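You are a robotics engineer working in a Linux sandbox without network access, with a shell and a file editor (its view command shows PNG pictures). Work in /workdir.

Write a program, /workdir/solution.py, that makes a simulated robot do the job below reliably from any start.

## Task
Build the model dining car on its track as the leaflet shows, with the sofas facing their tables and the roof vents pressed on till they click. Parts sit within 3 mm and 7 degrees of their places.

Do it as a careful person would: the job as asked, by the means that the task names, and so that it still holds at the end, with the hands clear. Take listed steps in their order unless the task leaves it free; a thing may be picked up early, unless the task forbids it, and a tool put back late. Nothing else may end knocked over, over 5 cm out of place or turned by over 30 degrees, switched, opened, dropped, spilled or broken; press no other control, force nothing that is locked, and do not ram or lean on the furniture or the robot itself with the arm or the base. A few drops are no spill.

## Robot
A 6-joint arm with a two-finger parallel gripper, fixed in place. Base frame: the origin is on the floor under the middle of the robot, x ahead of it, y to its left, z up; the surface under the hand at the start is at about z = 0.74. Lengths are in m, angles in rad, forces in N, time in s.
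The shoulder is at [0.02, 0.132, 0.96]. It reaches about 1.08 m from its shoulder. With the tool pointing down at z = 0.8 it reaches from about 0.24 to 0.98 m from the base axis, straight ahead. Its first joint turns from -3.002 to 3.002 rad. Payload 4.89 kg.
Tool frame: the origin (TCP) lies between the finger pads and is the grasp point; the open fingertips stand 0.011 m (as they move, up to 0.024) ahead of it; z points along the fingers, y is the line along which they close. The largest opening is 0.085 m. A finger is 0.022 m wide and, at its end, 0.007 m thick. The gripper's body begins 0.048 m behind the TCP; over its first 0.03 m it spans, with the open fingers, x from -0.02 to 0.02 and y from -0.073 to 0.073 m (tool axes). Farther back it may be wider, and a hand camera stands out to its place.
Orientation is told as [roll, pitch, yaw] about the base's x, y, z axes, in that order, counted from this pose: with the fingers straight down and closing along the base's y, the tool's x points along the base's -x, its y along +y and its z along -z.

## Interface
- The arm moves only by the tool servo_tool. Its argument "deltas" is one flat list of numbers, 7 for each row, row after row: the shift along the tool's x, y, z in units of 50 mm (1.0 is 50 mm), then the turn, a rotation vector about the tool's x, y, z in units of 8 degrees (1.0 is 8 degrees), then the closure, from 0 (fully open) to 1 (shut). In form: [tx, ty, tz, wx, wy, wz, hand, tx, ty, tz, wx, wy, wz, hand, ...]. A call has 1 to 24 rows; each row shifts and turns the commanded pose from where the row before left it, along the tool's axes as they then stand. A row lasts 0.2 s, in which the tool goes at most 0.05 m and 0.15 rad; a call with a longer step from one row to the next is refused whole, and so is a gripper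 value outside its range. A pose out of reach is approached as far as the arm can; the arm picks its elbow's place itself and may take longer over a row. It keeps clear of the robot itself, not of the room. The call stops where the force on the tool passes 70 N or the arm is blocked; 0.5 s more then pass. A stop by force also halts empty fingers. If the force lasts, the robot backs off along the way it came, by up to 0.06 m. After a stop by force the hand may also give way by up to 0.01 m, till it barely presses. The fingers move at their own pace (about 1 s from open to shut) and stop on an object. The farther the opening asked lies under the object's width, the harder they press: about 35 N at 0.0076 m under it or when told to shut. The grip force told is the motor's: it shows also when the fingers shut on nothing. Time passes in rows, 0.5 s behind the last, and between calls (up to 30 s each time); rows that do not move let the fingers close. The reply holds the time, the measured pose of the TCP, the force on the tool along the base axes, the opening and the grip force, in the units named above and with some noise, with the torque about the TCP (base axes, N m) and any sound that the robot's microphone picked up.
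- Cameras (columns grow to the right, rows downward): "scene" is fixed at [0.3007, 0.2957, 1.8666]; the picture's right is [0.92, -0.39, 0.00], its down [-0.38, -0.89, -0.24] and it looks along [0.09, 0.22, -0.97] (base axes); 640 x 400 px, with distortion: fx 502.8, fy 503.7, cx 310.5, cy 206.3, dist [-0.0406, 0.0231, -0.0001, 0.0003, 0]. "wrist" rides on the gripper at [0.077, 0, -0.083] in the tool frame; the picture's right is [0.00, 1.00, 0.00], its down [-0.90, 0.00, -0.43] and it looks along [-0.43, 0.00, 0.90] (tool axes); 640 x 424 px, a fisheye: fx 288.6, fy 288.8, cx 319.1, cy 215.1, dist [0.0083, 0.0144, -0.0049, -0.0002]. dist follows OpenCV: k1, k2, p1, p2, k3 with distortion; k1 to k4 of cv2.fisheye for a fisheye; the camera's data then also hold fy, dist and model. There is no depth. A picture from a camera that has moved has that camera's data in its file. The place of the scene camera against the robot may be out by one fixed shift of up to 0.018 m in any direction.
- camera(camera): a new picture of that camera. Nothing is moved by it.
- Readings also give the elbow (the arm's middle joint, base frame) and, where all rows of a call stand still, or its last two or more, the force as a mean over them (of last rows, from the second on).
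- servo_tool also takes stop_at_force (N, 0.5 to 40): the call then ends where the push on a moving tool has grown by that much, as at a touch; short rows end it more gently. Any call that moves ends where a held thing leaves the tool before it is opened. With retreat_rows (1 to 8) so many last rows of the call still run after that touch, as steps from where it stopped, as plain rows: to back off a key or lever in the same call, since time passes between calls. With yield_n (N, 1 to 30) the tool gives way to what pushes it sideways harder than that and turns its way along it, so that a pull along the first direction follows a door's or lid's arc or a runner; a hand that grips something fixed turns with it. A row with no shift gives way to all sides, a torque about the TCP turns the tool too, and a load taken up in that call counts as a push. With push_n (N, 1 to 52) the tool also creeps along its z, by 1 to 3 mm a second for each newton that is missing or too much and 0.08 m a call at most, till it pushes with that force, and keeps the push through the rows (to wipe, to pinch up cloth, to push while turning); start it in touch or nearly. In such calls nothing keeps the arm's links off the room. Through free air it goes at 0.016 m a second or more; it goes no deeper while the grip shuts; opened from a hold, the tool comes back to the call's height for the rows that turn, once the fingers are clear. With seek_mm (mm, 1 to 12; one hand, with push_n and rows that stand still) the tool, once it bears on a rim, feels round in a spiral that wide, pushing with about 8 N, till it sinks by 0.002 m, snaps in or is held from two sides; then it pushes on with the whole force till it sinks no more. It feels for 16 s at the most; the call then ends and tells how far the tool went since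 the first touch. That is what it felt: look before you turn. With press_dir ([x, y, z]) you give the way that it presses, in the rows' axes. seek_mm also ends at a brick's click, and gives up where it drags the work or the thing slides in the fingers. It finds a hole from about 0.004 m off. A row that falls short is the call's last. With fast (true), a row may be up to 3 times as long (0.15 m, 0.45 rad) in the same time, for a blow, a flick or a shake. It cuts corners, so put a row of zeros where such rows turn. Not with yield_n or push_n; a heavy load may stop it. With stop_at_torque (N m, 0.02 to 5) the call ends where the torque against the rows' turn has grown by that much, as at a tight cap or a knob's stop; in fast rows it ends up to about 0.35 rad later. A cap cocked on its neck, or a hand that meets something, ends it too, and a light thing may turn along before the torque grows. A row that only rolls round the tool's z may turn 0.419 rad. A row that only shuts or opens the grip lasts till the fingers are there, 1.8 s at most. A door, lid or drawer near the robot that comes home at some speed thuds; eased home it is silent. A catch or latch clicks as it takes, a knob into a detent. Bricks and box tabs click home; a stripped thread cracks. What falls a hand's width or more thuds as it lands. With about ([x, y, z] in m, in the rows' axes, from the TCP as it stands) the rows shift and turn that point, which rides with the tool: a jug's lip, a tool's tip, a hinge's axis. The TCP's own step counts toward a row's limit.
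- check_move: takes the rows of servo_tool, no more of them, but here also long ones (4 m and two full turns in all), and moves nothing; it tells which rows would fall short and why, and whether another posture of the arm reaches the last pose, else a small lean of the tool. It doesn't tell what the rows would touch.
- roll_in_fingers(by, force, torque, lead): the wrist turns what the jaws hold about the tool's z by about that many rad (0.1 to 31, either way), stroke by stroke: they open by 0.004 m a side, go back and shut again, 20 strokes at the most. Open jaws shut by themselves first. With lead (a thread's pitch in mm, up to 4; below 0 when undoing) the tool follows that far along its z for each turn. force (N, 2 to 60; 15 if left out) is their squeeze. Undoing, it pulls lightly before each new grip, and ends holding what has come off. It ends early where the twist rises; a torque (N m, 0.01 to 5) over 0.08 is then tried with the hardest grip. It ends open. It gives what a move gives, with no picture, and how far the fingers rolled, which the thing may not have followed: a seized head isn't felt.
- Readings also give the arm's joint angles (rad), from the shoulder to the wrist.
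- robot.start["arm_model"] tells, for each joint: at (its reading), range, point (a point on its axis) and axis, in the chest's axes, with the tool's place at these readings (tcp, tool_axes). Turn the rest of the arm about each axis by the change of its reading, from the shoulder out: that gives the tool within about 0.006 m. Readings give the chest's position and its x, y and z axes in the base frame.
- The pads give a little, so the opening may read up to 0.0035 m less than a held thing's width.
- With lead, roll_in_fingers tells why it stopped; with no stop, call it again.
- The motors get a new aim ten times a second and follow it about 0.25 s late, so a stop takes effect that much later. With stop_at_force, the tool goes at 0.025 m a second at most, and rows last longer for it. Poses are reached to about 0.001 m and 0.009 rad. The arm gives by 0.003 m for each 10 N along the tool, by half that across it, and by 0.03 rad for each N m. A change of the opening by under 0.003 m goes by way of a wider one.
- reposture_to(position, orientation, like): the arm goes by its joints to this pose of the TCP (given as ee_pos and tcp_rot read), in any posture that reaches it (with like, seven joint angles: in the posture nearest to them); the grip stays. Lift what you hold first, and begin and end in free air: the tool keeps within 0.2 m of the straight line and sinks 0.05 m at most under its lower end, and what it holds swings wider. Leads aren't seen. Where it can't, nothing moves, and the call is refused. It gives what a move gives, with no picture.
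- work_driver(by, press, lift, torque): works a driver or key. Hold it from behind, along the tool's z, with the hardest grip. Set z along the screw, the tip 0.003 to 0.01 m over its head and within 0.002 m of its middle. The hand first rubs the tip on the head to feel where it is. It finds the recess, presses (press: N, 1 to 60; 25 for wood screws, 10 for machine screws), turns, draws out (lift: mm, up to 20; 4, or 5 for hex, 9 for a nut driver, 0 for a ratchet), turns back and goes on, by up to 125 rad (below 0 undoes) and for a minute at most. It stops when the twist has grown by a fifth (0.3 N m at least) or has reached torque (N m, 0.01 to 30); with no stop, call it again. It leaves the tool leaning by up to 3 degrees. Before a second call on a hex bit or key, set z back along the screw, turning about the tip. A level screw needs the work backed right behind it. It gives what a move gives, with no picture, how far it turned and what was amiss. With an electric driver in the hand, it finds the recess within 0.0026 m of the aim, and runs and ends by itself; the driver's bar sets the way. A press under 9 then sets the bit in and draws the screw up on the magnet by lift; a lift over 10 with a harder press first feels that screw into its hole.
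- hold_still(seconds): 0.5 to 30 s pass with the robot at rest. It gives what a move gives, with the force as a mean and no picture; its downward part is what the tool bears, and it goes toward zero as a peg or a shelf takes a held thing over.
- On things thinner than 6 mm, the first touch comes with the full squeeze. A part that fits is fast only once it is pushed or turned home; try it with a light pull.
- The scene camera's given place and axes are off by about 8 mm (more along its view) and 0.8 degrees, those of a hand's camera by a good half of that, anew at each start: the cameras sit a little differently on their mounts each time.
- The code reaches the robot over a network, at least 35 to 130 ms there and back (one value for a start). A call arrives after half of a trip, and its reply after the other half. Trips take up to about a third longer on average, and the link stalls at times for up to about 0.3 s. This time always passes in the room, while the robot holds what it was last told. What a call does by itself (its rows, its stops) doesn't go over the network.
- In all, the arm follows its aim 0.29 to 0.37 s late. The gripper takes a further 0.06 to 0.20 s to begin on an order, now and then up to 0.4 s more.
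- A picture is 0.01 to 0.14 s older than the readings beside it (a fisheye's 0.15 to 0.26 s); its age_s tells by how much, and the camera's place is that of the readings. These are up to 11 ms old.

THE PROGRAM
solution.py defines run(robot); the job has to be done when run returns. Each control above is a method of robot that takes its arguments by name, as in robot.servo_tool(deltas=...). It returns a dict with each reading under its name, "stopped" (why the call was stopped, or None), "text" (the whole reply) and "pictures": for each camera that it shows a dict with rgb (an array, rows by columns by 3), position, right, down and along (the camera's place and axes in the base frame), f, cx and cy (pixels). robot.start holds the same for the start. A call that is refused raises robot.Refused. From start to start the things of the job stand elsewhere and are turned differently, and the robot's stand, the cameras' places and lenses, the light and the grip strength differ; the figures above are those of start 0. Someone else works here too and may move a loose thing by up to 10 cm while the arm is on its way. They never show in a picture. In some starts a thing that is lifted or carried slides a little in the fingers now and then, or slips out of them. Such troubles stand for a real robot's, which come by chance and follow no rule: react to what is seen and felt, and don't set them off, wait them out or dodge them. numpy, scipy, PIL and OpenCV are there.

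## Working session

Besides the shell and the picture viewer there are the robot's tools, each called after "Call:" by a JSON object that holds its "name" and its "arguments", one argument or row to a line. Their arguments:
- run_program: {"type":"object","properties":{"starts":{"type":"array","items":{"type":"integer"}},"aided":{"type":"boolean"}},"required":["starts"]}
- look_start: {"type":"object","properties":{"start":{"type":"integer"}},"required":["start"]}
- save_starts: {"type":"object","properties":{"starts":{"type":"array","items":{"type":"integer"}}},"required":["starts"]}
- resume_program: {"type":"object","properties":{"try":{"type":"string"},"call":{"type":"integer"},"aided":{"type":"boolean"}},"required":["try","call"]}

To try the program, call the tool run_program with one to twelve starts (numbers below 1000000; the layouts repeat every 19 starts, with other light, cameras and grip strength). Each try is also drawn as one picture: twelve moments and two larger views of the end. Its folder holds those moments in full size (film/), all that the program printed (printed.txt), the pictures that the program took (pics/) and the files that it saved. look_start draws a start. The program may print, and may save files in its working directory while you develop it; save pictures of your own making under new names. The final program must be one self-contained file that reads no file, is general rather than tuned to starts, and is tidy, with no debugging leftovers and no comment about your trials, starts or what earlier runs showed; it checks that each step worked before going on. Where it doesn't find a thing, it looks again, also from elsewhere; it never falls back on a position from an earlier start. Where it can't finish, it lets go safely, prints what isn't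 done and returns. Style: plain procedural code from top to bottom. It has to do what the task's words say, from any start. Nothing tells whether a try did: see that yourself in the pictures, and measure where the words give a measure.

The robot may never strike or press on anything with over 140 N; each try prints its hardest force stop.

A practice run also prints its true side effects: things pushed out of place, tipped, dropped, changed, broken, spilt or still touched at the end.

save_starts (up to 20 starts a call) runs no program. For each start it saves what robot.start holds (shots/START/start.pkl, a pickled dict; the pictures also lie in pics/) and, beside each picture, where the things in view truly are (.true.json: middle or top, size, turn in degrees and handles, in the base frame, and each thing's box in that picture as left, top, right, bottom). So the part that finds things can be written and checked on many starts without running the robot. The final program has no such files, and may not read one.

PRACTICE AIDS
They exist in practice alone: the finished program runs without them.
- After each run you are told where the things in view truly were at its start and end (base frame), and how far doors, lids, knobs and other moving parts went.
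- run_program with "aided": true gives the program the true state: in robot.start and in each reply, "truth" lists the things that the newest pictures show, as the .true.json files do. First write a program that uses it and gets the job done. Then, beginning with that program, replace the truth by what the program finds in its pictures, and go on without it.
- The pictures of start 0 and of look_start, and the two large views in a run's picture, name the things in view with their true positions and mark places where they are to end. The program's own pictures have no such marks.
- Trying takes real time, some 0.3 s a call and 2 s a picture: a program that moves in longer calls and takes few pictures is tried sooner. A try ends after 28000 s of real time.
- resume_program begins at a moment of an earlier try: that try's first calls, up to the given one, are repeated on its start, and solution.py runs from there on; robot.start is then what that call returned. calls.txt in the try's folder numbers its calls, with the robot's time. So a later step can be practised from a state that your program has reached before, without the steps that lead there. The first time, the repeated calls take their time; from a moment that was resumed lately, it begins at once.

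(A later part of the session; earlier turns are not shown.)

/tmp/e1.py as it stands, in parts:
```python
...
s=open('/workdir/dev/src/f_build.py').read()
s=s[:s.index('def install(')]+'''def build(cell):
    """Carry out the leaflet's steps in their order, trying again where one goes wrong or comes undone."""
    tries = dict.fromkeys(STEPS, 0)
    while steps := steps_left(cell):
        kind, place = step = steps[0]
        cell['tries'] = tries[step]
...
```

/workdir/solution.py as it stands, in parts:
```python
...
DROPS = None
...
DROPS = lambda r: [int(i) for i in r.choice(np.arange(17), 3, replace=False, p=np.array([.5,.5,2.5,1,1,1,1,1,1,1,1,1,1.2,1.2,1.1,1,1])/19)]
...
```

```bash
cd /workdir; ls; cat dev/make.sh; wc -l dev/src/*; cat dev/src/z_debug.py; cat dev/x_flip.py
```

```text
__pycache__
dev
pics
runs
shots
solution.py
start0
#!/bin/bash
# make.sh | make.sh final | make.sh resume RUN FILE ; DROPS="lambda r: [..]" for test drops
cd /workdir/dev/src
if [ "$1" = final ]; then cat [a-y]*.py > /workdir/solution.py; else cat [a-z]*.py > /workdir/solution.py; fi
if [ "$1" = resume ]; then python - "$2" "$3" <<'P'
import sys,pickle,zlib,base64
d=pickle.load(open(f'/workdir/runs/{sys.argv[1]}/{sys.argv[2]}.pkl','rb')); d.pop('shot',0); d.pop('truth',0); d.setdefault('n',100)
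open('/workdir/solution.py','a').write('RESUME = %r\n'%base64.b64encode(zlib.compress(pickle.dumps(d))))
print('resume at call',d['calls'])
P
fi
if [ -n "$DROPS" ]; then echo "DROPS = $DROPS" >> /workdir/solution.py; fi
python -m py_compile /workdir/solution.py && wc -l /workdir/solution.py
  208 dev/src/a_shapes.py
  250 dev/src/b_vision.py
  245 dev/src/c_motion.py
  211 dev/src/d_survey.py
  176 dev/src/d_tumbled.py
  447 dev/src/e_grasp.py
  212 dev/src/f_build.py
   54 dev/src/y_main.py
  136 dev/src/z_debug.py
 1939 total



# ================= dev hooks (not in the final program)
import pickle as _pk, time as _tm, traceback as _tb
np.set_printoptions(precision=2, suppress=True, linewidth=220)
_D = dict(n=0, calls=0, t0=_tm.time(), truth=None, cell=None, clock=0, step=-1)
_NAME = dict(floor='carriage floor', sofa='model sofa', table='model table', counter='model counter', end='carriage end', wall='window wall', roof='carriage roof', vent='roof vent')
def _xya(p): return np.array([p[0, 3], p[1, 3], p[2, 3], np.degrees(heading(p[:3, 0]))])
def _v6(p): return np.r_[p[:3, 3], turn_of(p) * 1000]
_F = open('log.txt', 'w')
def LOG(*a): print('[%d %.0fs]' % (_D['calls'], _D['clock']), *a, flush=True, file=_F)
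def _state(cell): return {k: v for k, v in cell.items() if k != 'robot'}
def REPORT(cell):
    LOG('fix', _v6(cell['camera fix']), cell['reading offset'], cell['mount'][:3, 3], 'table %.2f' % cell['table'], 'real %.0f' % (_tm.time() - _D['t0']))
    for t in sorted(cell['things'], key=lambda t: t['kind']): print('   ', t['kind'], _xya(t['pose']), '%.2f' % t.get('score', 0), t['placed'], file=_F)
class _Robot:
    def __init__(s, r): s.r = r; s.start = r.start; s.Refused = r.Refused
    def __getattr__(s, n):
        f = getattr(s.r, n)
        def g(**k):
            try: q = f(**k)
            except s.Refused as e:
                LOG('REFUSED', e); _D['calls'] += 1; raise
            _D['calls'] += 1; _D['clock'] = q.get('clock', _D['clock'])
            if q.get('truth'): _D['truth'] = q['truth']
            if n != 'camera':
                if q.get('stopped') and (_D.get('seat') is None or 'as was asked' not in q['stopped']): LOG('STOPPED', q['stopped'], q['wrist_force'])
                if q.get('heard'): LOG('SOUND', q.get('heard'))
            return q
        return g
_note = note_reading
def note_reading(cell, reply): _D['cell'] = cell; _note(cell, reply)
_prep = prepare_picture
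def prepare_picture(cell, shot):
    _D['n'] += 1; s = dict(shot); s['rgb'] = cv2.imencode('.png', shot['rgb'])[1]
    _pk.dump(dict(shot=s, cell=_state(cell), truth=_D['truth'], calls=_D['calls']), open('p%03d.pkl' % _D['n'], 'wb'))
    return _prep(cell, shot)
_upd = update_things
def update_things(cell, picture):
    b = {id(t): t for t in cell['things']}; t0 = _tm.time(); _upd(cell, picture); a = {id(t): t for t in cell['things']}
    f = lambda t: '%s(%.0f,%.0f,%.0f|%.2f)' % (t['kind'], *_xya(t['pose'])[[0, 1, 3]], t.get('score', 0))
    LOG('p%03d' % _D['n'], _xya(cell['tool']).round(), '%.1fs' % (_tm.time() - t0), *['+' + f(t) for i, t in a.items() if i not in b], *['-' + f(t) for i, t in b.items() if i not in a])
_run = run
RESUME = None
DROPS = None
def run(robot):
    robot = _Robot(robot)
    _D['rng'] = np.random.default_rng(int(robot.start['pictures']['wrist']['rgb'].sum()) if 'wrist' in (robot.start.get('pictures') or {}) else 1)
    _D['drops'] = list(DROPS(_D['rng'])) if DROPS else []
    if _D['drops']: LOG('test drops at steps', _D['drops'])
    try:
        return _run(robot)
    except Exception: LOG('CRASH', _tb.format_exc()); raise
    finally: REPORT(_D['cell'])
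def _done(c): return sum(t['placed'] and t['kind'] in GUIDES for t in c['things'])
def _wrap(name, before=None, after=None):
    f = globals()[name]
    def g(cell, *a, **k):
        b = before(cell, *a) if before else None
        r = f(cell, *a, **k)
        if after: after(cell, r, b, *a)
        return r
    globals()[name] = g
def _near(t):
    return min([x for x in _D['truth'] or [] if x['name'] == _NAME.get(t['kind'], t['kind'])], key=lambda x: np.linalg.norm(np.array(x['centre']) * 1000 - t['pose'][:3, 3]), default=None)
def _truth(t):
    x = _near(t)
    if not x: return ''
    k = SHAPES[t['kind']]['corners']; mid = apply(t['pose'], (k.min(0) + k.max(0)) / 2)
    return 'TRUE d %s yaw %s tilt %s' % ((np.array(x['centre']) * 1000 - mid).round(1), x['yaw'], x['tilt'])
def _tilt(p): return 'tilt %.0f' % np.degrees(np.arccos(np.clip(p[2, 2], -1, 1)))
def _bi(c, k, p):
    if _D['step'] == STEPS.index((k, p)): return
    i = _D['step'] = STEPS.index((k, p)); LOG('===== step', i, k, p, 'real %.0f' % (_tm.time() - _D['t0']))
    _pk.dump(dict(cell=_state(c), calls=_D['calls'], n=_D['n']), open('s%02d.pkl' % i, 'wb'))
_try = try_part
def try_part(cell, kind, place):
    _bi(cell, kind, place); _D['seat'] = None; _D['all'] = False; _D['tries'] = _D.get('tries', 0) + 1
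    _pk.dump(dict(cell=_state(cell), calls=_D['calls'], n=_D['n']), open('t%02d.pkl' % _D['tries'], 'wb'))
    try: return _try(cell, kind, place)
    except Mishap as e: LOG('MISHAP', kind, e, '(next t%02d)' % (_D['tries'] + 1), 'tool', _xya(cell['tool']), 'line', [f.name for f in _tb.extract_tb(e.__traceback__)][2:]); raise
_wrap('prepare', None, lambda c, r, b: REPORT(c))
_wrap('find_part', None, lambda c, t, b, *a: LOG('found', t['kind'], _xya(t['pose']), _tilt(t['pose']), _truth(t)))
_wrap('locate', lambda c, *a: (_tm.time(), _D['n']), lambda c, t, b, k, p: LOG('LOCATE p%03d-%03d %.0fs' % (b[1] + 1, _D['n'], _tm.time() - b[0]), _xya(p), '->', (_xya(t['pose']), _tilt(t['pose']), t['score'], _truth(t)) if t else None))
_wrap('best_grip', lambda c, *a: _tm.time(), lambda c, r, b, t, g: g and not (c['held'] and c['held']['kind'] == 'wall') and LOG('grip of %d' % len(g), '%.1fs' % (_tm.time() - b), None if r is None else ('SHIFT' if r['rest'] is not None else 'SCOOP' if len(r['way']) > 1 else 'fit', np.degrees(yaw_and_tilt(r['pose'] @ r['way'][0])).round().tolist(), r['width'], r['opening'], r['tool'][:3, 3], 'cost %.1f' % r['cost'], 'stretch %.0f' % stretch(r['pose'] @ r['way'][0]))))
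_wrap('set_down', lambda c: c['held'], lambda c, r, t: LOG('set down', _xya(t['pose']), _tilt(t['pose']), 'track', apply(inverse(c['track']['pose']), t['pose'][:3, 3])))
_wrap('pick_up', None, lambda c, r, b, t, g: LOG('pick p%03d' % _D['n'], 'gap %.1f' % c['gap'], 'F', c['force'], _v6(t['in hand'] @ g['tool']), _truth(t)))
def _am(c, r, b, p):
    t = c['held']; d = _v6(t['in hand'] @ inverse(b))
    x = _near(t); k = SHAPES[t['kind']]['corners']; mid = apply(t['pose'], (k.min(0) + k.max(0)) / 2)
    LOG('in hand p%03d' % _D['n'], d, 'gap %.1f' % c['gap'], 'SLID' if abs(d[2]) > 1 else '', 'TRUE d %s tilt %s' % (p['tool'][:3, :3].T @ (np.array(x['centre']) * 1000 - mid), x['tilt']) if x else '')
_wrap('measure_in_hand', lambda c, p: c['held']['in hand'], _am)
_wrap('measure_car', lambda c, p: [(t, t['pose']) for t in c['things']], lambda c, r, b, p: LOG('car p%03d' % _D['n'], *['%s %s' % (t['kind'], _v6(inverse(q) @ t['pose'])[[0, 1, 5]]) for t, q in b if t['pose'] is not q]))
def _bw(c, seat, top): _D['seat'] = seat; return c['held']['in hand']
def _aw(c, r, b, *a): _D['seat'] = None; LOG('level wall', _v6(c['held']['in hand'] @ inverse(b)))
_wrap('level_wall', _bw, _aw)
def _bl(c, seat, e): _D['seat'] = _D['last seat'] = seat; LOG('hover', _v6(inverse(seat) @ c['held']['pose']), _truth(c['held']))
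def _al(c, r, b, *a): _D['seat'] = None; LOG('lower ->', '%.2f' % r)
_wrap('lower', _bl, _al)
_wrap('press_home', lambda c: _D.update(seat=_D['last seat']), lambda c, r, b: _al(c, r, b))
def _af(c, r, b, *a):
    s = _D.get('seat')
    if s is not None and c['held']: LOG('    ', _v6(inverse(s) @ c['held']['pose']), 'F', s[:3, :3].T @ c['force'], 'M', s[:3, :3].T @ c['moment'], '' if r else 'stop')
_wrap('follow', None, _af)
def _as(c, r, b, t, place):
    LOG('CHECK p%03d' % _D['n'], t['kind'], r, 'vs seat', _v6(inverse(seat_of(c, t['kind'], place)) @ t['pose'])[[0, 1, 5]], _truth(t))
_wrap('sits_well', None, _as)
_wrap('draw_out', lambda c: c['held']['pose'], lambda c, r, b: apart(b, c['held']['pose']) > 2 and LOG('DRAWN OUT', c['held']['pose'][:3, 3] - b[:3, 3]))
_wrap('ways_out', None, lambda c, r, b, *a: LOG('way out', r[0]))
def _ad(c, r, b, t): _D['all'] = False; LOG('DRAGGED', t['kind'], _xya(t['pose']), '->', _xya(c['lost'][t['kind']]), '%.0fs' % (_tm.time() - b))
_wrap('drag_clear', lambda c, t: _D.update(all=True) or _tm.time(), _ad)
_wrap('follow', None, lambda c, r, b, *a: _D.get('all') and LOG('  at', _xya(c['tool']), np.degrees(yaw_and_tilt(c['tool'])).round(), 'F', c['force'], 'gap %.1f' % c['gap'], r))
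_wrap('pick_up', lambda c, t, g: _D.update(all=t['kind'] == 'wall' and t['pose'][2, 2] < 0.9), lambda c, *a: _D.update(all=False))
_insert = insert
def insert(cell, kind, place):
    if _D['step'] in _D['drops']:
        _D['drops'].remove(_D['step']); rows = int(_D['rng'].integers(5, 15))
        goal = at(z=GUIDES[kind][0] + 12) @ seat_of(cell, kind, place) @ inverse(cell['held']['in hand'])
        real = follow
        def partial(cell, poses, **k):
            globals()['follow'] = real
            n = int(_D['rng'].integers(4, len(poses))); m = max(n - 12, 0)
            if m: real(cell, poses[:m], rest=0)
            leg = poses[m:n + 1]; p = poses[n - 2] @ cell['held']['in hand']
            LOG('TEST DROP', kind, _xya(p), 'track', apply(inverse(cell['track']['pose']), p[:3, 3]), n, len(poses))
            steps = [inverse(a) @ b for a, b in zip([cell['aim'], *leg], leg)]
            wide = float(np.clip(1 - (cell['gap'] + 12) / 85.3, 0, 1))
            rows = [[*s[:3, 3] / 50, *turn_of(s) / np.radians(8), wide if i >= len(steps) - 3 else 1.0] for i, s in enumerate(steps)]
            note_reading(cell, cell['robot'].servo_tool(deltas=np.ravel(rows).tolist()))
            set_opening(cell, 0); raise Mishap('test drop failed')
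        globals()['follow'] = partial
        travel(cell, goal)
    return _insert(cell, kind, place)

_wrap('check_furniture', lambda c, p: len(steps_left(c)), lambda c, r, b, p: b != len(steps_left(c)) and LOG('UNDONE p%03d' % _D['n'], steps_left(c)[0]))
_inst0 = try_part
def _up_grips(pose0):
    tool = tool_pose((95, 0, 11.3), 0, -1.05) @ at(z=-finger_reach(58))
    return [dict(grip_of(pose, tool, 58, -20, np.eye(4)), turning=True) for pose in twins_of('roof', pose0)]
def _snap(cell, name):
    cv2.imwrite(name + '.png', cell['robot'].camera(camera='scene')['pictures']['scene']['rgb'][..., ::-1])
def _flip(cell):
    cell['failed poses'] = []; cell['tries'] = 0
    roof = find_part(cell, 'roof', seat_of(cell, 'roof', STEPS[14][1]))
    grip = best_grip(cell, roof, _up_grips(roof['pose']))
    if not grip:
        pick_up(cell, roof, best_grip(cell, roof, shifting_grips('roof', roof['pose'])))
        real = table_places
        globals()['table_places'] = lambda c: list(islice((p for p in real(c) if best_grip(c, c['held'], _up_grips(p))), 30))
        try: set_down(cell)
        finally: globals()['table_places'] = real
        roof = find_part(cell, 'roof', seat_of(cell, 'roof', STEPS[14][1]))
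        grip = best_grip(cell, roof, _up_grips(roof['pose']))
    pick_up(cell, roof, grip)
    set_down(cell)
_sd0 = set_down
def set_down(cell):
    if not cell['held']['grip'].get('turning'): return _sd0(cell)
    real = follow
    def split(cell, poses, **k):
        if k.get('stop_at_force') != 15: return real(cell, poses, **k)
        for i in range(0, len(poses), 24):
            _D['f'] = _D.get('f', 0) + 1; _snap(cell, 'flip%02d' % _D['f'])
            if not real(cell, poses[i:i + 24], **k): LOG('ARC STOPPED'); return False
        _D['f'] += 1; _snap(cell, 'flip%02d' % _D['f'])
        return True
    globals()['follow'] = split; _D['all'] = True
    try: _sd0(cell)
    finally: globals()['follow'] = real; _D['all'] = False
    _D['f'] += 1; _snap(cell, 'flip%02d' % _D['f'])
def try_part(cell, kind, place):
    if kind == 'roof' and cell['tries'] == 0 and _D['rng'].random() < 0.3:
        LOG('===== step 14 FLIP')
        try: _flip(cell)
        except Mishap as e: LOG('FLIP MISHAP', e)
    return _inst0(cell, kind, place)
```

```bash
cd /workdir; export DROPS='lambda r: r.choice(17, 3, replace=False, p=np.array([.5,.5,2.5,1,1,1,1,1,1,1,1,1,1.2,1.2,1.1,1,1])/np.sum([.5,.5,2.5,1,1,1,1,1,1,1,1,1,1.2,1.2,1.1,1,1])).tolist()'; dev/make.sh; cat dev/x_flip.py >> solution.py; python -c "
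import solution as s, numpy as np
print(s.DROPS(np.random.default_rng(1)))"; cat dev/src/c_motion.py dev/src/f_build.py dev/src/y_main.py
```

```text
1940 /workdir/solution.py
[8, 16, 2]
# ---------------------------------------------------------------- the arm's reach

ARM_AXIS, SHOULDER_HEIGHT, FULL_STRETCH = np.array([60.0, 0.0]), 960, 811


def wrist_joints(tool):
    """Where the wrist's three joints are, from the hand back, for this pose of the tool."""
    last = apply(tool, (0, 0, -242))
    outward = last[:2] - ARM_AXIS
    swing = heading(outward) - np.arcsin(min(134 / np.linalg.norm(outward), 1))
    aside = np.array([-np.sin(swing), np.cos(swing), 0])
    link = np.cross(aside, tool[:3, 2])
    middle = last + 100 * link / np.linalg.norm(link)
    return np.array([last, middle, middle - 134 * aside])


def stretch(tool):
    return np.linalg.norm(wrist_joints(tool)[2] - (*ARM_AXIS, SHOULDER_HEIGHT))


def last_joint(tool):
    last, middle, _ = wrist_joints(tool)
    return -heading((middle - last) @ tool[:3, :3])


def neutral_yaw(position):
    """The yaw at which the last joint stands about in the middle of its range."""
    return heading(position) - 0.2


def wrist_is_free(tool):
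    """Whether the hand is well out of line with the wrist's first axis."""
    _, middle, first = wrist_joints(tool)
    return abs((middle - first) @ tool[:3, 2]) < 0.8 * 134


def behind_leaflet(cell, tool):
    spots = [apply(inverse(leaflet['pose']), tool[:3, 3]) for leaflet in things_of(cell, 'leaflet', True)]
    return any(abs(x) < 290 and y > 60 and z < 295 for x, y, z in spots)


def reachable(cell, tool):
    """Whether the arm gets there with its wrist well over the things on the table."""
    joints = wrist_joints(tool)
    return (165 < stretch(tool) < FULL_STRETCH and abs(last_joint(tool)) < 2.85 and wrist_is_free(tool)
            and joints[:, 2].min() > cell['table'] + 125 and np.hypot(*joints[0, :2]) > 290
            and not behind_leaflet(cell, tool))


# ---------------------------------------------------------------- moving

class Mishap(Exception):
    """A step went wrong, and may be tried again."""


class Unfinished(Exception):
    """The job can't go on."""


def forget(cell, thing):
    cell['things'] = [other for other in cell['things'] if other is not thing]


def lose(cell, thing):
    """Note that the part has to be looked for afresh, however it lies, near where it last was."""
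    forget(cell, thing)
    cell['lost'][thing['kind']] = thing['pose']


def note_reading(cell, reply):
    tool = at(*np.array(reply['ee_pos']) * 1000 + cell['reading offset'])
    tool[:3, :3] = Rotation.from_euler('xyz', reply['tcp_rot']).as_matrix() @ np.diag([-1, 1, -1])
    cell.update(tool=tool, aim=tool, gap=reply['finger_gap'] * 1000, moment=np.array(reply['moment']),
                force=np.array(reply.get('mean force') or reply['wrist_force']))
    cell['sounds'] += str(reply.get('heard', ''))
    if held := cell['held']:
        held['pose'] = tool @ held['in hand']
        if cell['gap'] < 0.4 * held['gap']:
            cell['held'] = None
            lose(cell, held)
            raise Mishap('it slipped out of the fingers')


def line(start, goal, step=40.0):
    """Poses from start to goal, turning the way that the last joint allows."""
    yaws = []
    for pose in (start, goal):
        about = neutral_yaw(pose[:3, 3]) - last_joint(pose)
        yaws.append(about + wrap(yaw_and_tilt(pose)[0] - about))
    spin, shift = yaws[1] - yaws[0], goal[:3, 3] - start[:3, 3]
    rest = turn_of(inverse(at(yaw=spin) @ start) @ goal)
    turn = abs(spin) + np.linalg.norm(rest)
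    count = int(max(np.linalg.norm(shift) / step, turn / np.clip(step / 240, 0.04, 0.12))) + 1
    return [at(*start[:3, 3] + share * shift, share * spin) @ rigid(turn=turn_of(start)) @ rigid(turn=share * rest)
            for share in np.arange(1, count + 1) / count]


def follow(cell, poses, rest=2, **options):
    """Go through the poses and rest for some rows; False if the arm was stopped or fell short.

    The joints move in coarse steps, so the tool ends up to a millimetre beside its aim.
    That much is mostly let be: chasing it would only make the tool jump about.
    """
    poses = poses + poses[-1:] * rest
    for first in range(0, len(poses), 24):
        leg = poses[first:first + 24]
        steps = [inverse(before) @ after for before, after in zip([cell['aim'], *leg], leg)]
        rows = [[*step[:3, 3] / 50, *turn_of(step) / np.radians(8), cell['closure']] for step in steps]
        reply = cell['robot'].servo_tool(deltas=np.ravel(rows).tolist(), **options)
        note_reading(cell, reply)
        if 'left the tool' in str(reply['stopped']):
            note_reading(cell, cell['robot'].hold_still(seconds=1.5))
        lag = inverse(cell['tool']) @ leg[-1]
        if reply['stopped'] or np.linalg.norm(lag[:3, 3]) > 9 or np.linalg.norm(turn_of(lag)) > 0.028:
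            return False
        cell['aim'] = cell['tool'] @ rigid(0.75 * lag[:3, 3].clip(-0.8, 0.8), 0.75 * turn_of(lag).clip(-0.005, 0.005))
    return True


def move_to(cell, goal, step=40.0, **options):
    return follow(cell, line(cell['aim'], goal, step), **options)


def move_up(cell, height, step=10.0, **options):
    return move_to(cell, at(z=height) @ cell['aim'], step, **options)


def offset(pose, goal, span):
    """How far points up to span along the x axis are from their places: level and in height."""
    points = [(span * s, 0, 0) for s in BOTH]
    gaps = apply(pose, points) - apply(goal, points)
    return np.hypot(gaps[:, 0], gaps[:, 1]).max(), abs(gaps[:, 2]).max()


def settle(cell, goal, tolerance, span=30, tries=4):
    """Correct the tool's pose till it is at the goal."""
    for _ in range(tries):
        level, height = offset(cell['tool'], goal, span)
        if level < tolerance and height < tolerance + span / 150:
            break
        move_to(cell, goal, step=5)


def set_opening(cell, gap):
    cell['closure'] = float(np.clip(1 - gap / 85.3, 0, 1))
    follow(cell, [cell['aim']], rest=0)


def obstacle_points(cell, but=None):
    clouds = [apply(thing['pose'], SHAPES[thing['kind']]['cloud'])
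              for thing in cell['things'] if thing is not cell['held'] and thing is not but]
    return np.vstack([np.zeros((1, 3)), *clouds])


def distance_to(solids, pose, points):
    """About the least distance from the points to the solids, up to 30 mm; negative inside."""
    local, least = apply(inverse(pose), points[np.hypot(*(points[:, :2] - pose[:2, 3]).T) < 300]), 30.0
    for part in solids:
        close = ((local > part['corners'].min(0) - 30) & (local < part['corners'].max(0) + 30)).all(1)
        if close.any():
            least = min(least, (local[close] @ part['planes'][:, :3].T + part['planes'][:, 3]).max(1).min())
    return least


def map_squares(points):
    return tuple(np.clip(points[:, :2] / 5 + 300, 0, 599).astype(int).T)


def safe_heights(cell):
    """For each 5 mm square of the table, the height above which the hand and its load may pass."""
    points = obstacle_points(cell)
    heights = np.full((600, 600), cell['table'] + 45, np.float32)
    np.maximum.at(heights, map_squares(points), points[:, 2])
    return cv2.dilate(heights, cv2.getStructuringElement(cv2.MORPH_ELLIPSE, (7, 7))) + 13


def way_over(heights, body, stops, step):
    """Poses along the stops, raised so that the body's points clear the heights: first up, then down."""
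    way = np.array([stops[0], *(pose for start, end in zip(stops, stops[1:]) for pose in line(start, end, step))])
    for _ in range(3):
        needed = []
        for pose in way:
            pose[:2, 3] *= 1 - max(stretch(pose) - FULL_STRETCH, 0) / np.hypot(*pose[:2, 3])
            points = apply(pose, body)
            needed.append(pose[2, 3] + (heights[map_squares(points)] - points[:, 2]).max())
        z = np.maximum(way[:, 2, 3], maximum_filter1d(needed, 3))
        way[:, 2, 3] = np.minimum(np.maximum.accumulate(z), np.maximum.accumulate(z[::-1])[::-1])
    return way


def detours(cell, goal):
    """Lists of stops that lead the held part along either side of the car, and in from there."""
    track, direct = cell['track']['pose'], line(cell['aim'], goal, 20)
    for side in BOTH:
        stops = [at(*track[:3, 1] * (100 * side - (inverse(track) @ pose @ cell['held']['in hand'])[1, 3])) @ pose
                 for pose in (direct[len(direct) // 3], goal)]
        if all(reachable(cell, at(z=60) @ stop) for stop in stops):
            yield from (stops, stops[1:])


def travel(cell, goal):
    """Go up, across as low as is safely clear, and down to the goal by feel.

    A part in hand is carried slowly and low, round the tall things rather than over them.
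    """
    held, heights, body = cell['held'], safe_heights(cell), surface_points(hand_solids(cell['gap']), 12)
    if held:
        step, body = 20, np.vstack([body, apply(held['in hand'], SHAPES[held['kind']]['cloud'])])
        low = at(z=min(cell['aim'][2, 3] - goal[2, 3], 0)) @ goal
        ways = [way_over(heights, body, [cell['aim'], *stops, low], step) for stops in [[], *detours(cell, low)]]
        across = min(ways, key=lambda way: (((way @ held['in hand'])[:, 2, 3] - cell['table']) ** 2).sum())
        across[-1, 2, 3] = max(across[-1, 2, 3], goal[2, 3])
    else:
        step = 32
        across = way_over(heights, body, [cell['aim'], goal], step)
    way = [pose for start, end in zip([cell['aim'], *across], across) for pose in line(start, end, 1.45 * step)]
    arrived = follow(cell, way)
    if arrived and across[-1, 2, 3] > goal[2, 3] + 1:
        arrived = move_to(cell, goal, step=5, stop_at_force=8)
    if not arrived:
        raise Mishap('the arm did not get to where it had to go')
    settle(cell, goal, 1.5, tries=2)


def photograph(cell):
    return prepare_picture(cell, cell['robot'].camera(camera='wrist')['pictures']['wrist'])


def look_from(cell, views):
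    """Take a picture, with the hand open, from the first of the views that is free and in reach."""
    hand, points = hand_solids(85), obstacle_points(cell)
    for view in views:
        if reachable(cell, view) and distance_to(hand, view, points) > 12:
            travel(cell, view)
            if cell['closure'] > 0.01:
                set_opening(cell, 85)
            return photograph(cell)
    return None


def views_of(point, distance, yaws, tilts=(0.0, 0.35, 0.65)):
    return [tool_pose(point, yaw, tilt) @ at(z=-distance - back)
            for back in (0, 50, 120) for tilt in tilts for yaw in yaws]


# ---------------------------------------------------------------- setting a part in its place

# The leaflet's steps: each part with its place on the track (x, y, height over the table, yaw).
STEPS = [
    ('bogie', (PIN_X, 0, 21, 0)), ('bogie', (-PIN_X, 0, 21, 0)),
    ('floor', (0, 0, 43, 0)),
    ('counter', (0, 0, 53, 0)), ('table', (72, 0, 53, 0)), ('table', (-72, 0, 53, 0)),
    ('sofa', (46, 0, 53, 0)), ('sofa', (98, 0, 53, np.pi)),
    ('sofa', (-46, 0, 53, np.pi)), ('sofa', (-98, 0, 53, 0)),
    ('end', (ROD_X, 0, 53, np.pi)), ('end', (-ROD_X, 0, 53, 0)),
    ('wall', (0, SLOT_Y, 53, 0)), ('wall', (0, -SLOT_Y, 53, 0)),
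    ('roof', (0, 0, 103, 0)),
    ('vent', (ROD_X, 0, 118, 0)), ('vent', (-ROD_X, 0, 118, 0))]

# The height over its seat at which a part first meets its guides, and how far out these are.
GUIDES = dict(bogie=(8, 15), floor=(8.5, 112), counter=(5.2, 15), table=(5.2, 15), sofa=(5.2, 15),
              end=(73.2, 15), wall=(50, 131), roof=(23.2, 137), vent=(8.2, 0))


def between(right, left, z):
    return at(*(right[:2] + left[:2]) / 2, z, heading(right - left))


def seat_of(cell, kind, place):
    """Where the part goes, reckoned from the parts that carry it as they were last seen."""
    x, y, z, yaw = place
    if kind == 'bogie':
        return cell['track']['pose'] @ at(*place)
    if kind == 'floor':
        return between(*(bogie['pose'][:3, 3] for bogie in things_of(cell, 'bogie', True)), cell['table'] + z)
    if kind == 'wall':
        right, left = (end['pose'] for end in things_of(cell, 'end', True))
        return between(apply(right, (SLOT_X, -y, 0)), apply(left, (SLOT_X, y, 0)), cell['table'] + z)
    return things_of(cell, 'floor', True)[0]['pose'] @ at(x, y, z - 43, yaw)


def in_seat(thing, seat):
    span = GUIDES[thing['kind']][1]
    return thing['pose'][2, 2] > 0.996 and any(
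        max(offset(pose, seat, span)) < 2.3 for pose in twins_of(thing['kind'], thing['pose']))


def measure_car(cell, picture):
    """Measure anew the parts of the car that carry others: they shift a little within their play."""
    for kind in ('bogie', 'floor', 'end'):
        for thing in things_of(cell, kind, True):
            if apart(thing['pose'], picture['tool']) < SHAPES[kind]['radius'] + 95:
                pose, quality = refit(cell, picture, thing)
                if quality > 0.6:
                    thing['pose'] = pose


def check_furniture(cell, picture):
    """Take furniture that has been knocked off its seat for lost, as long as no wall bars the way to it."""
    if things_of(cell, 'wall', True):
        return
    for thing in [thing for kind in ('counter', 'table', 'sofa') for thing in things_of(cell, kind, True)]:
        if colour_share(cell, picture, thing)[0] > 0.7 and refit(cell, picture, thing)[1] < 0.33:
            print(f"A {thing['kind']} is no longer in its place.")
            lose(cell, thing)


def inspect_car(cell):
    """Look down on each end of the car: at the slots for the walls, the rods for the roof and the furniture."""
    for end in things_of(cell, 'end', True):
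        if picture := look_from(cell, [end['pose'] @ tool_pose((0, 0, 115), yaw) for yaw in (np.pi, 0)]):
            measure_car(cell, picture)
            check_furniture(cell, picture)


def measure_in_hand(cell, picture):
    """See how the held part sits in the fingers; it may have slid down on the way."""
    held, tool = cell['held'], picture['tool']
    fits = []
    for slide in (0,) if held['kind'] == 'wall' else (0, 2, 4, 6, 9, 12):
        held['pose'] = tool @ at(z=slide) @ held['in hand']
        spread = (0.3, 0.2, 1, 0.001, 0.01, 0.002) if slide else (0.3, 0.2, 0.05, 0.001, 0.002, 0.002)
        held['pose'], quality = fit_edges(cell, [picture], held, spread, (3, 2, 1.5), tool)
        fits.append((quality + 4 * colour_overlap(cell, picture, held) + 0.2 * (slide == 0), quality, held['pose']))
    _, quality, held['pose'] = max(fits, key=lambda fit: fit[0])
    if quality < 0.2:
        raise Mishap('it sits askew in the fingers')
    held['in hand'] = inverse(tool) @ held['pose']


def level_wall(cell, seat, top):
    """Bear the held wall on both ends, just inside their slots: that levels it and tells how low it hangs."""
    held = cell['held']
    inward = (things_of(cell, 'floor', True)[0]['pose'][:2, 3] - seat[:2, 3]) / 4
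    move_to(cell, at(*inward, top + 10) @ seat @ inverse(held['in hand']), step=5)
    if move_up(cell, -18, step=1, stop_at_force=2.5):
        raise Mishap('it did not come to bear on the ends')
    held['in hand'] = inverse(cell['tool']) @ at(z=seat[2, 3] + top - held['pose'][2, 3]) @ held['pose']
    move_up(cell, 4)


def lower(cell, seat, entry):
    """Let the held part down by feel; returns how high over its seat it came to bear."""
    held, stops = cell['held'], 0
    follow(cell, [cell['aim']], rest=4)
    free, free_moment = cell['force'], cell['moment']
    height = held['pose'][2, 3] - seat[2, 3]
    while height > -4:
        entering = height > entry - 4.5
        drop, step = (height + 5, 0.8) if height < 13 else (4, 1) if entering else (min(height - 9, 20), 3)
        stops += not move_up(cell, -drop, step, rest=5, stop_at_force=3)
        height, push = held['pose'][2, 3] - seat[2, 3], cell['force'] - free
        # A wall that catches at one end would only pivot in the fingers, under very little force.
        twist = abs((cell['moment'] - free_moment) @ seat[:3, 1])
        caught = held['kind'] == 'wall' and entering and 0.13 * push[2] + twist > 0.12
        if caught or stops > 2 or stops and (height < 0.8 or height > entry - 1.5):
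            break
        if np.linalg.norm(push[:2]) > 1:
            move_to(cell, at(*0.2 * push[:2]) @ cell['aim'])
    return height


def clicked(cell):
    return 'snap' in cell['sounds'] or 'click' in cell['sounds']


def press_home(cell):
    """Press the held vent down on its rod till it clicks."""
    for force in (6, 12, 18):
        if not clicked(cell):
            follow(cell, [cell['aim']], rest=9, push_n=force)
            cell['aim'] = cell['tool']
    return clicked(cell)


def insert(cell, kind, place):
    """Carry the held part to its place and set it in, trying a little aside where it catches."""
    held, (entry, span) = cell['held'], GUIDES[kind]
    travel(cell, at(z=entry + 12) @ seat_of(cell, kind, place) @ inverse(held['in hand']))
    for x, y in ((0, 0), (0, 0), (0.8, 0), (-0.8, 0), (0, 0.7), (0, -0.7), (1.5, 0), (-1.5, 0)):
        picture = photograph(cell)
        measure_in_hand(cell, picture)
        measure_car(cell, picture)
        seat = seat_of(cell, kind, place) @ at(x, y)
        if kind == 'wall':
            level_wall(cell, seat, entry)
        hover = at(z=entry + (2 if kind == 'wall' else 4)) @ seat @ inverse(held['in hand'])
        move_to(cell, hover, step=5)
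        settle(cell, hover, 0.75 + span / 300, span)
        cell['sounds'] = ''
        height = lower(cell, seat, entry)
        if press_home(cell) if kind == 'vent' and height < entry - 2 else abs(height) < 3.3:
            return
        move_up(cell, entry + 13 - (held['pose'][2, 3] - seat[2, 3]), step=5)
    raise Mishap('it would not go in')


def sits_well(cell, thing, place):
    """Check in a picture that the part that has just been let go sits in its place."""
    picture = photograph(cell)
    measure_car(cell, picture)
    thing['pose'] = seat = seat_of(cell, thing['kind'], place)
    thing['pose'], quality = refit(cell, picture, thing)
    check_furniture(cell, picture)
    return quality > 0.5 and colour_share(cell, picture, thing)[1] > 0.25 and in_seat(thing, seat)


def steps_left(cell):
    return [step for step in STEPS if not any(thing.get('step') == step for thing in cell['things'])]


def try_part(cell, kind, place):
    """One try at a step; returns the part once it is seen in its seat, or None if there is more to do first."""
    if cell['held']:
        set_down(cell)
    if kind in ('wall', 'roof'):
        inspect_car(cell)
        if steps_left(cell)[0] != (kind, place):
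            return None
    seat = seat_of(cell, kind, place)
    thing = find_part(cell, kind, seat)
    if in_seat(thing, seat):
        return thing
    grip = choose_grip(cell, thing, seat)
    if not grip:
        drag_clear(cell, thing)
        return None
    pick_up(cell, thing, grip)
    draw_out(cell)
    if grip['rest'] is not None:
        set_down(cell)
        return None
    insert(cell, kind, place)
    let_go(cell)
    if kind == 'vent' or sits_well(cell, thing, place):
        return thing
    lose(cell, thing)
    raise Mishap('it does not seem to sit right')


def build(cell):
    """Carry out the leaflet's steps in their order, trying again where one goes wrong or comes undone."""
    tries = dict.fromkeys(STEPS, 0)
    while steps := steps_left(cell):
        kind, place = step = steps[0]
        cell['tries'] = tries[step]
        tries[step] += 1
        if tries[step] > 14:
            raise Unfinished(f'the {kind} could not be put in its place')
        try:
            if thing := try_part(cell, kind, place):
                thing.update(pose=seat_of(cell, kind, place), placed=True, step=step)
                cell['failed poses'] = []
        except (Mishap, cell['robot'].Refused) as trouble:
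            print(f'The {kind}: {trouble}.')


# ---------------------------------------------------------------- the job

def survey(cell):
    """Find the track, calibrate the camera on it, and find the parts."""
    cell['track'] = find_track(cell)
    calibrate(cell)
    cell['things'] = [cell['track']]
    search_table(cell, NEEDED)
    cell['table edges'] = ConvexHull(obstacle_points(cell)[1:, :2]).equations
    if not things_of(cell, 'rack'):
        raise Mishap('the rack with the walls was not found')
    stand = things_of(cell, 'rack')[0]
    stand = look_at(cell, stand) or stand
    cell['things'] += [dict(stand, kind='wall', pose=stand['pose'] @ at(0, RACK_Y * side, RACK_Z)) for side in BOTH]
    stand.update(kind='empty_rack', placed=True)


def prepare(cell):
    for _ in range(3):
        try:
            return survey(cell)
        except (Mishap, cell['robot'].Refused) as trouble:
            print(f'While looking round: {trouble}.')
    raise Unfinished('the table could not be surveyed')


def clear_away(cell):
    """Lay down what the hand still holds, at the last just where it is, and lift the hand clear."""
    for attempt in range(3):
        try:
            if cell['held'] and attempt < 2:
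                set_down(cell)
            elif cell['held']:
                move_up(cell, cell['table'] - cell['tool'][2, 3], step=3, stop_at_force=3)
                let_go(cell)
            move_up(cell, max(cell['table'] + 260 - cell['tool'][2, 3], 0), step=25)
            return
        except (Mishap, cell['robot'].Refused) as trouble:
            print(f'While clearing away: {trouble}.')


def run(robot):
    cell = {'robot': robot, 'things': [], 'held': None, 'lost': {}, 'failed poses': [], 'closure': 0.0, 'sounds': '',
            'table': 740.0, 'table tone': np.array([-0.2, -0.35, 4.4]), 'camera fix': np.eye(4),
            'reading offset': np.zeros(3)}
    note_reading(cell, robot.start)
    cell['mount'] = inverse(cell['tool']) @ given_pose(robot.start['pictures']['wrist'])
    try:
        prepare(cell)
        build(cell)
        print('The dining car is built.')
    except Unfinished as trouble:
        print(f'Not finished: {trouble}. Not in place:', ', '.join(kind for kind, _ in steps_left(cell)))
    clear_away(cell)
```

Call:
{"name": "run_program", "arguments": {
  "starts": [84,85,86,87],
  "aided": true
}}

```text
start 84: the program ran to its end; ended at 1855 s after 653 calls; force stops 0; side effects: none; picture: runs/034_start84/film.png
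truly, at the start (base frame, m): bogie middle [0.334, 0.638, 0.755], turned 154.0 degrees; bogie middle [0.664, 0.175, 0.755], turned 60.0 degrees; carriage floor middle [0.442, 0.37, 0.781], turned -48.0 degrees; model sofa middle [0.153, 0.8, 0.754], turned 116.0 degrees; model sofa middle [0.288, 0.763, 0.754], turned -143.0 degrees; model sofa middle [0.916, 0.35, 0.754], turned -16.0 degrees; model sofa middle [0.753, 0.33, 0.754], turned 64.0 degrees; model table middle [0.204, 0.623, 0.75], turned 168.0 degrees; model table middle [0.165, 0.584, 0.75], turned 53.0 degrees; model counter middle [0.281, 0.483, 0.759], turned -122.0 degrees; carriage end middle [0.79, 0.205, 0.765], turned -106.0 degrees; carriage end middle [0.837, 0.385, 0.765], turned 169.0 degrees; window wall middle [0.363, 0.802, 0.771], turned -42.0 degrees; window wall middle [0.396, 0.839, 0.771], turned -42.0 degrees; carriage roof middle [0.656, 0.535, 0.748], turned -46.0 degrees; roof vent middle [0.718, 0.125, 0.747], turned 105.0 degrees
truly, at the end (base frame, m): carriage floor middle [0.541, 0.47, 0.824], turned -45.0 degrees; model sofa middle [0.471, 0.54, 0.807], turned 135.0 degrees; model sofa middle [0.509, 0.503, 0.807], turned -45.0 degrees; model sofa middle [0.61, 0.401, 0.807], turned -45.0 degrees; model sofa middle [0.573, 0.438, 0.807], turned 135.0 degrees; model table middle [0.592, 0.42, 0.803], turned 135.0 degrees; model table middle [0.49, 0.521, 0.803], turned -45.0 degrees; model counter middle [0.541, 0.47, 0.812], turned 135.0 degrees; carriage end middle [0.441, 0.569, 0.818], turned 135.0 degrees; carriage end middle [0.639, 0.372, 0.818], turned -45.0 degrees; window wall middle [0.582, 0.528, 0.742], turned -45.0 degrees; window wall middle [0.396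, 0.839, 0.771], turned -42.0 degrees; carriage roof middle [0.656, 0.535, 0.748], turned -46.0 degrees; roof vent middle [0.718, 0.125, 0.747], turned 105.0 degrees; roof vent middle [0.587, 0.217, 0.747], turned -166.0 degrees; track plinth middle [0.541, 0.47, 0.756], turned -45.0 degrees
The sofa: it slipped out of the fingers.
The wall: it slipped out of the fingers.
The wall: it could not be taken.
Not finished: the wall could not be put in its place. Not in place: wall, wall, roof, vent, vent

start 85: the program ran to its end; ended at 1134 s after 300 calls; force stops 0; side effects: none; picture: runs/034_start85/film.png
truly, at the start (base frame, m): bogie middle [0.131, 0.547, 0.755], turned -155.0 degrees; bogie middle [0.628, 0.101, 0.755], turned 68.0 degrees; carriage floor middle [0.326, 0.291, 0.781], turned -43.0 degrees; model sofa middle [0.172, 0.485, 0.754], turned 77.0 degrees; model sofa middle [0.094, 0.747, 0.754], turned 50.0 degrees; model sofa middle [0.747, 0.28, 0.754], turned -4.0 degrees; model sofa middle [0.369, 0.363, 0.754], turned -88.0 degrees; model table middle [0.022, 0.63, 0.75], turned -80.0 degrees; model table middle [0.299, 0.446, 0.75], turned 102.0 degrees; model counter middle [0.356, 0.839, 0.759], turned 58.0 degrees; carriage end middle [0.841, 0.404, 0.765], turned -138.0 degrees; carriage end middle [0.717, 0.218, 0.765], turned -167.0 degrees; window wall middle [0.265, 0.727, 0.771], turned -43.0 degrees; window wall middle [0.299, 0.764, 0.771], turned -43.0 degrees; carriage roof middle [0.558, 0.466, 0.748], turned -43.0 degrees; roof vent middle [0.502, 0.113, 0.747], turned 104.0 degrees
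truly, at the end (base frame, m): bogie middle [0.356, 0.514, 0.776], turned 135.0 degrees; bogie middle [0.515, 0.356, 0.776], turned 135.0 degrees; carriage floor middle [0.436, 0.435, 0.824], turned 135.0 degrees; model sofa middle [0.172, 0.485, 0.754], turned 77.0 degrees; model sofa middle [0.747, 0.28, 0.754], turned -4.0 degrees; model sofa middle [0.391, 0.377, 0.754], turned -135.0 degrees; model table middle [0.304, 0.466, 0.749], turned 65.0 degrees; model counter middle [0.406, 0.866, 0.759], turned 65.0 degrees; carriage end middle [0.841, 0.404, 0.765], turned -138.0 degrees; carriage end middle [0.717, 0.218, 0.765], turned -167.0 degrees; window wall middle [0.265, 0.727, 0.771], turned -43.0 degrees; window wall middle [0.299, 0.764, 0.771], turned -43.0 degrees; carriage roof middle [0.558, 0.466, 0.748], turned -43.0 degrees; roof vent middle [0.502, 0.113, 0.747], turned 104.0 degrees; roof vent middle [0.558, 0.075, 0.747], turned 10.0 degrees; slotted rack middle [0.282, 0.746, 0.75], turned -43.0 degrees
The bogie: it slipped out of the fingers.
The floor: it slipped out of the fingers.
The counter: it could not be taken.
The counter: there is no way to get at it.
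The counter: there is no way to get at it.
The counter: there is no way to get at it.
The counter: there is no way to get at it.
The counter: there is no way to get at it.
The counter: there is no way to get at it.
The counter: there is no way to get at it.
The counter: there is no way to get at it.
The counter: there is no way to get at it.
The counter: there is no way to get at it.
The counter: there is no way to get at it.
The counter: there is no way to get at it.
The counter: there is no way to get at it.
Not finished: the counter could not be put in its place. Not in place: counter, table, table, sofa, sofa, sofa, sofa, end, end, wall, wall, roof, vent, vent

start 86: the program ran to its end; ended at 1444 s after 620 calls; force stops 0; side effects: none; picture: runs/034_start86/film.png
truly, at the start (base frame, m): bogie middle [0.152, 0.445, 0.755], turned -53.0 degrees; bogie middle [0.539, 0.109, 0.755], turned -107.0 degrees; carriage floor middle [0.346, 0.302, 0.781], turned -50.0 degrees; model sofa middle [0.12, 0.644, 0.754], turned 82.0 degrees; model sofa middle [0.057, 0.492, 0.754], turned 4.0 degrees; model sofa middle [0.668, 0.01, 0.754], turned 133.0 degrees; model sofa middle [0.735, 0.238, 0.754], turned -65.0 degrees; model table middle [0.16, 0.585, 0.75], turned 77.0 degrees; model table middle [0.298, 0.238, 0.75], turned 51.0 degrees; model counter middle [0.061, 0.576, 0.759], turned 130.0 degrees; carriage end middle [0.655, 0.078, 0.765], turned 168.0 degrees; carriage end middle [0.678, 0.304, 0.765], turned 78.0 degrees; window wall middle [0.212, 0.722, 0.771], turned -41.0 degrees; window wall middle [0.245, 0.759, 0.771], turned -41.0 degrees; carriage roof middle [0.441, 0.513, 0.748], turned -46.0 degrees; roof vent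 middle [0.573, 0.375, 0.747], turned -151.0 degrees
truly, at the end (base frame, m): carriage floor middle [0.399, 0.398, 0.824], turned -45.0 degrees; carriage end middle [0.301, 0.497, 0.818], turned 135.0 degrees; carriage end middle [0.497, 0.299, 0.818], turned -45.0 degrees; window wall middle [0.382, 0.382, 0.818], turned -45.0 degrees; carriage roof middle [0.399, 0.399, 0.85], turned -45.0 degrees; roof vent middle [0.496, 0.301, 0.866], turned -104.0 degrees; roof vent middle [0.302, 0.496, 0.866], turned -31.0 degrees; track plinth middle [0.4, 0.399, 0.756], turned -45.0 degrees; slotted rack middle [0.229, 0.74, 0.75], turned -41.0 degrees; leaflet middle [0.622, 0.599, 0.873], turned -42.0 degrees
The sofa: it slipped out of the fingers.
The sofa: it could not be taken.
The end: it slipped out of the fingers.
The vent: it slipped out of the fingers.
The dining car is built.

start 87: the program ran to its end; ended at 1683 s after 739 calls; force stops 0; side effects: none; picture: runs/034_start87/film.png
truly, at the start (base frame, m): bogie middle [-0.013, 0.617, 0.755], turned 167.0 degrees; bogie middle [0.429, 0.19, 0.755], turned -57.0 degrees; carriage floor middle [0.252, 0.407, 0.781], turned -48.0 degrees; model sofa middle [0.106, 0.671, 0.754], turned 94.0 degrees; model sofa middle [0.186, 0.628, 0.754], turned 116.0 degrees; model sofa middle [0.706, 0.232, 0.754], turned -93.0 degrees; model sofa middle [0.621, 0.079, 0.754], turned 73.0 degrees; model table middle [0.385, 0.792, 0.75], turned 159.0 degrees; model table middle [0.115, 0.578, 0.75], turned 49.0 degrees; model counter middle [0.145, 0.405, 0.759], turned -101.0 degrees; carriage end middle [0.631, 0.259, 0.765], turned 62.0 degrees; carriage end middle [0.522, 0.14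, 0.765], turned -31.0 degrees; window wall middle [0.198, 0.734, 0.771], turned -48.0 degrees; window wall middle [0.235, 0.767, 0.771], turned -48.0 degrees; carriage roof middle [0.517, 0.463, 0.748], turned -51.0 degrees; roof vent middle [0.472, 0.089, 0.747], turned -162.0 degrees
truly, at the end (base frame, m): carriage floor middle [0.365, 0.434, 0.824], turned -45.0 degrees; carriage end middle [0.463, 0.335, 0.818], turned -44.0 degrees; carriage end middle [0.266, 0.532, 0.818], turned 135.0 degrees; window wall middle [0.348, 0.417, 0.818], turned 135.0 degrees; carriage roof middle [0.365, 0.433, 0.85], turned 135.0 degrees; roof vent middle [0.462, 0.337, 0.866], turned -9.0 degrees; roof vent middle [0.267, 0.531, 0.866], turned -7.0 degrees; track plinth middle [0.364, 0.435, 0.756], turned -45.0 degrees; slotted rack middle [0.217, 0.75, 0.75], turned -48.0 degrees; leaflet middle [0.631, 0.617, 0.873], turned -41.0 degrees
The floor: it slipped out of the fingers.
The floor: it could not be taken.
The floor: the arm did not get to where it had to go.
The wall: it slipped out of the fingers.
The roof: it slipped out of the fingers.
The vent: it slipped out of the fingers.
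The dining car is built.
```

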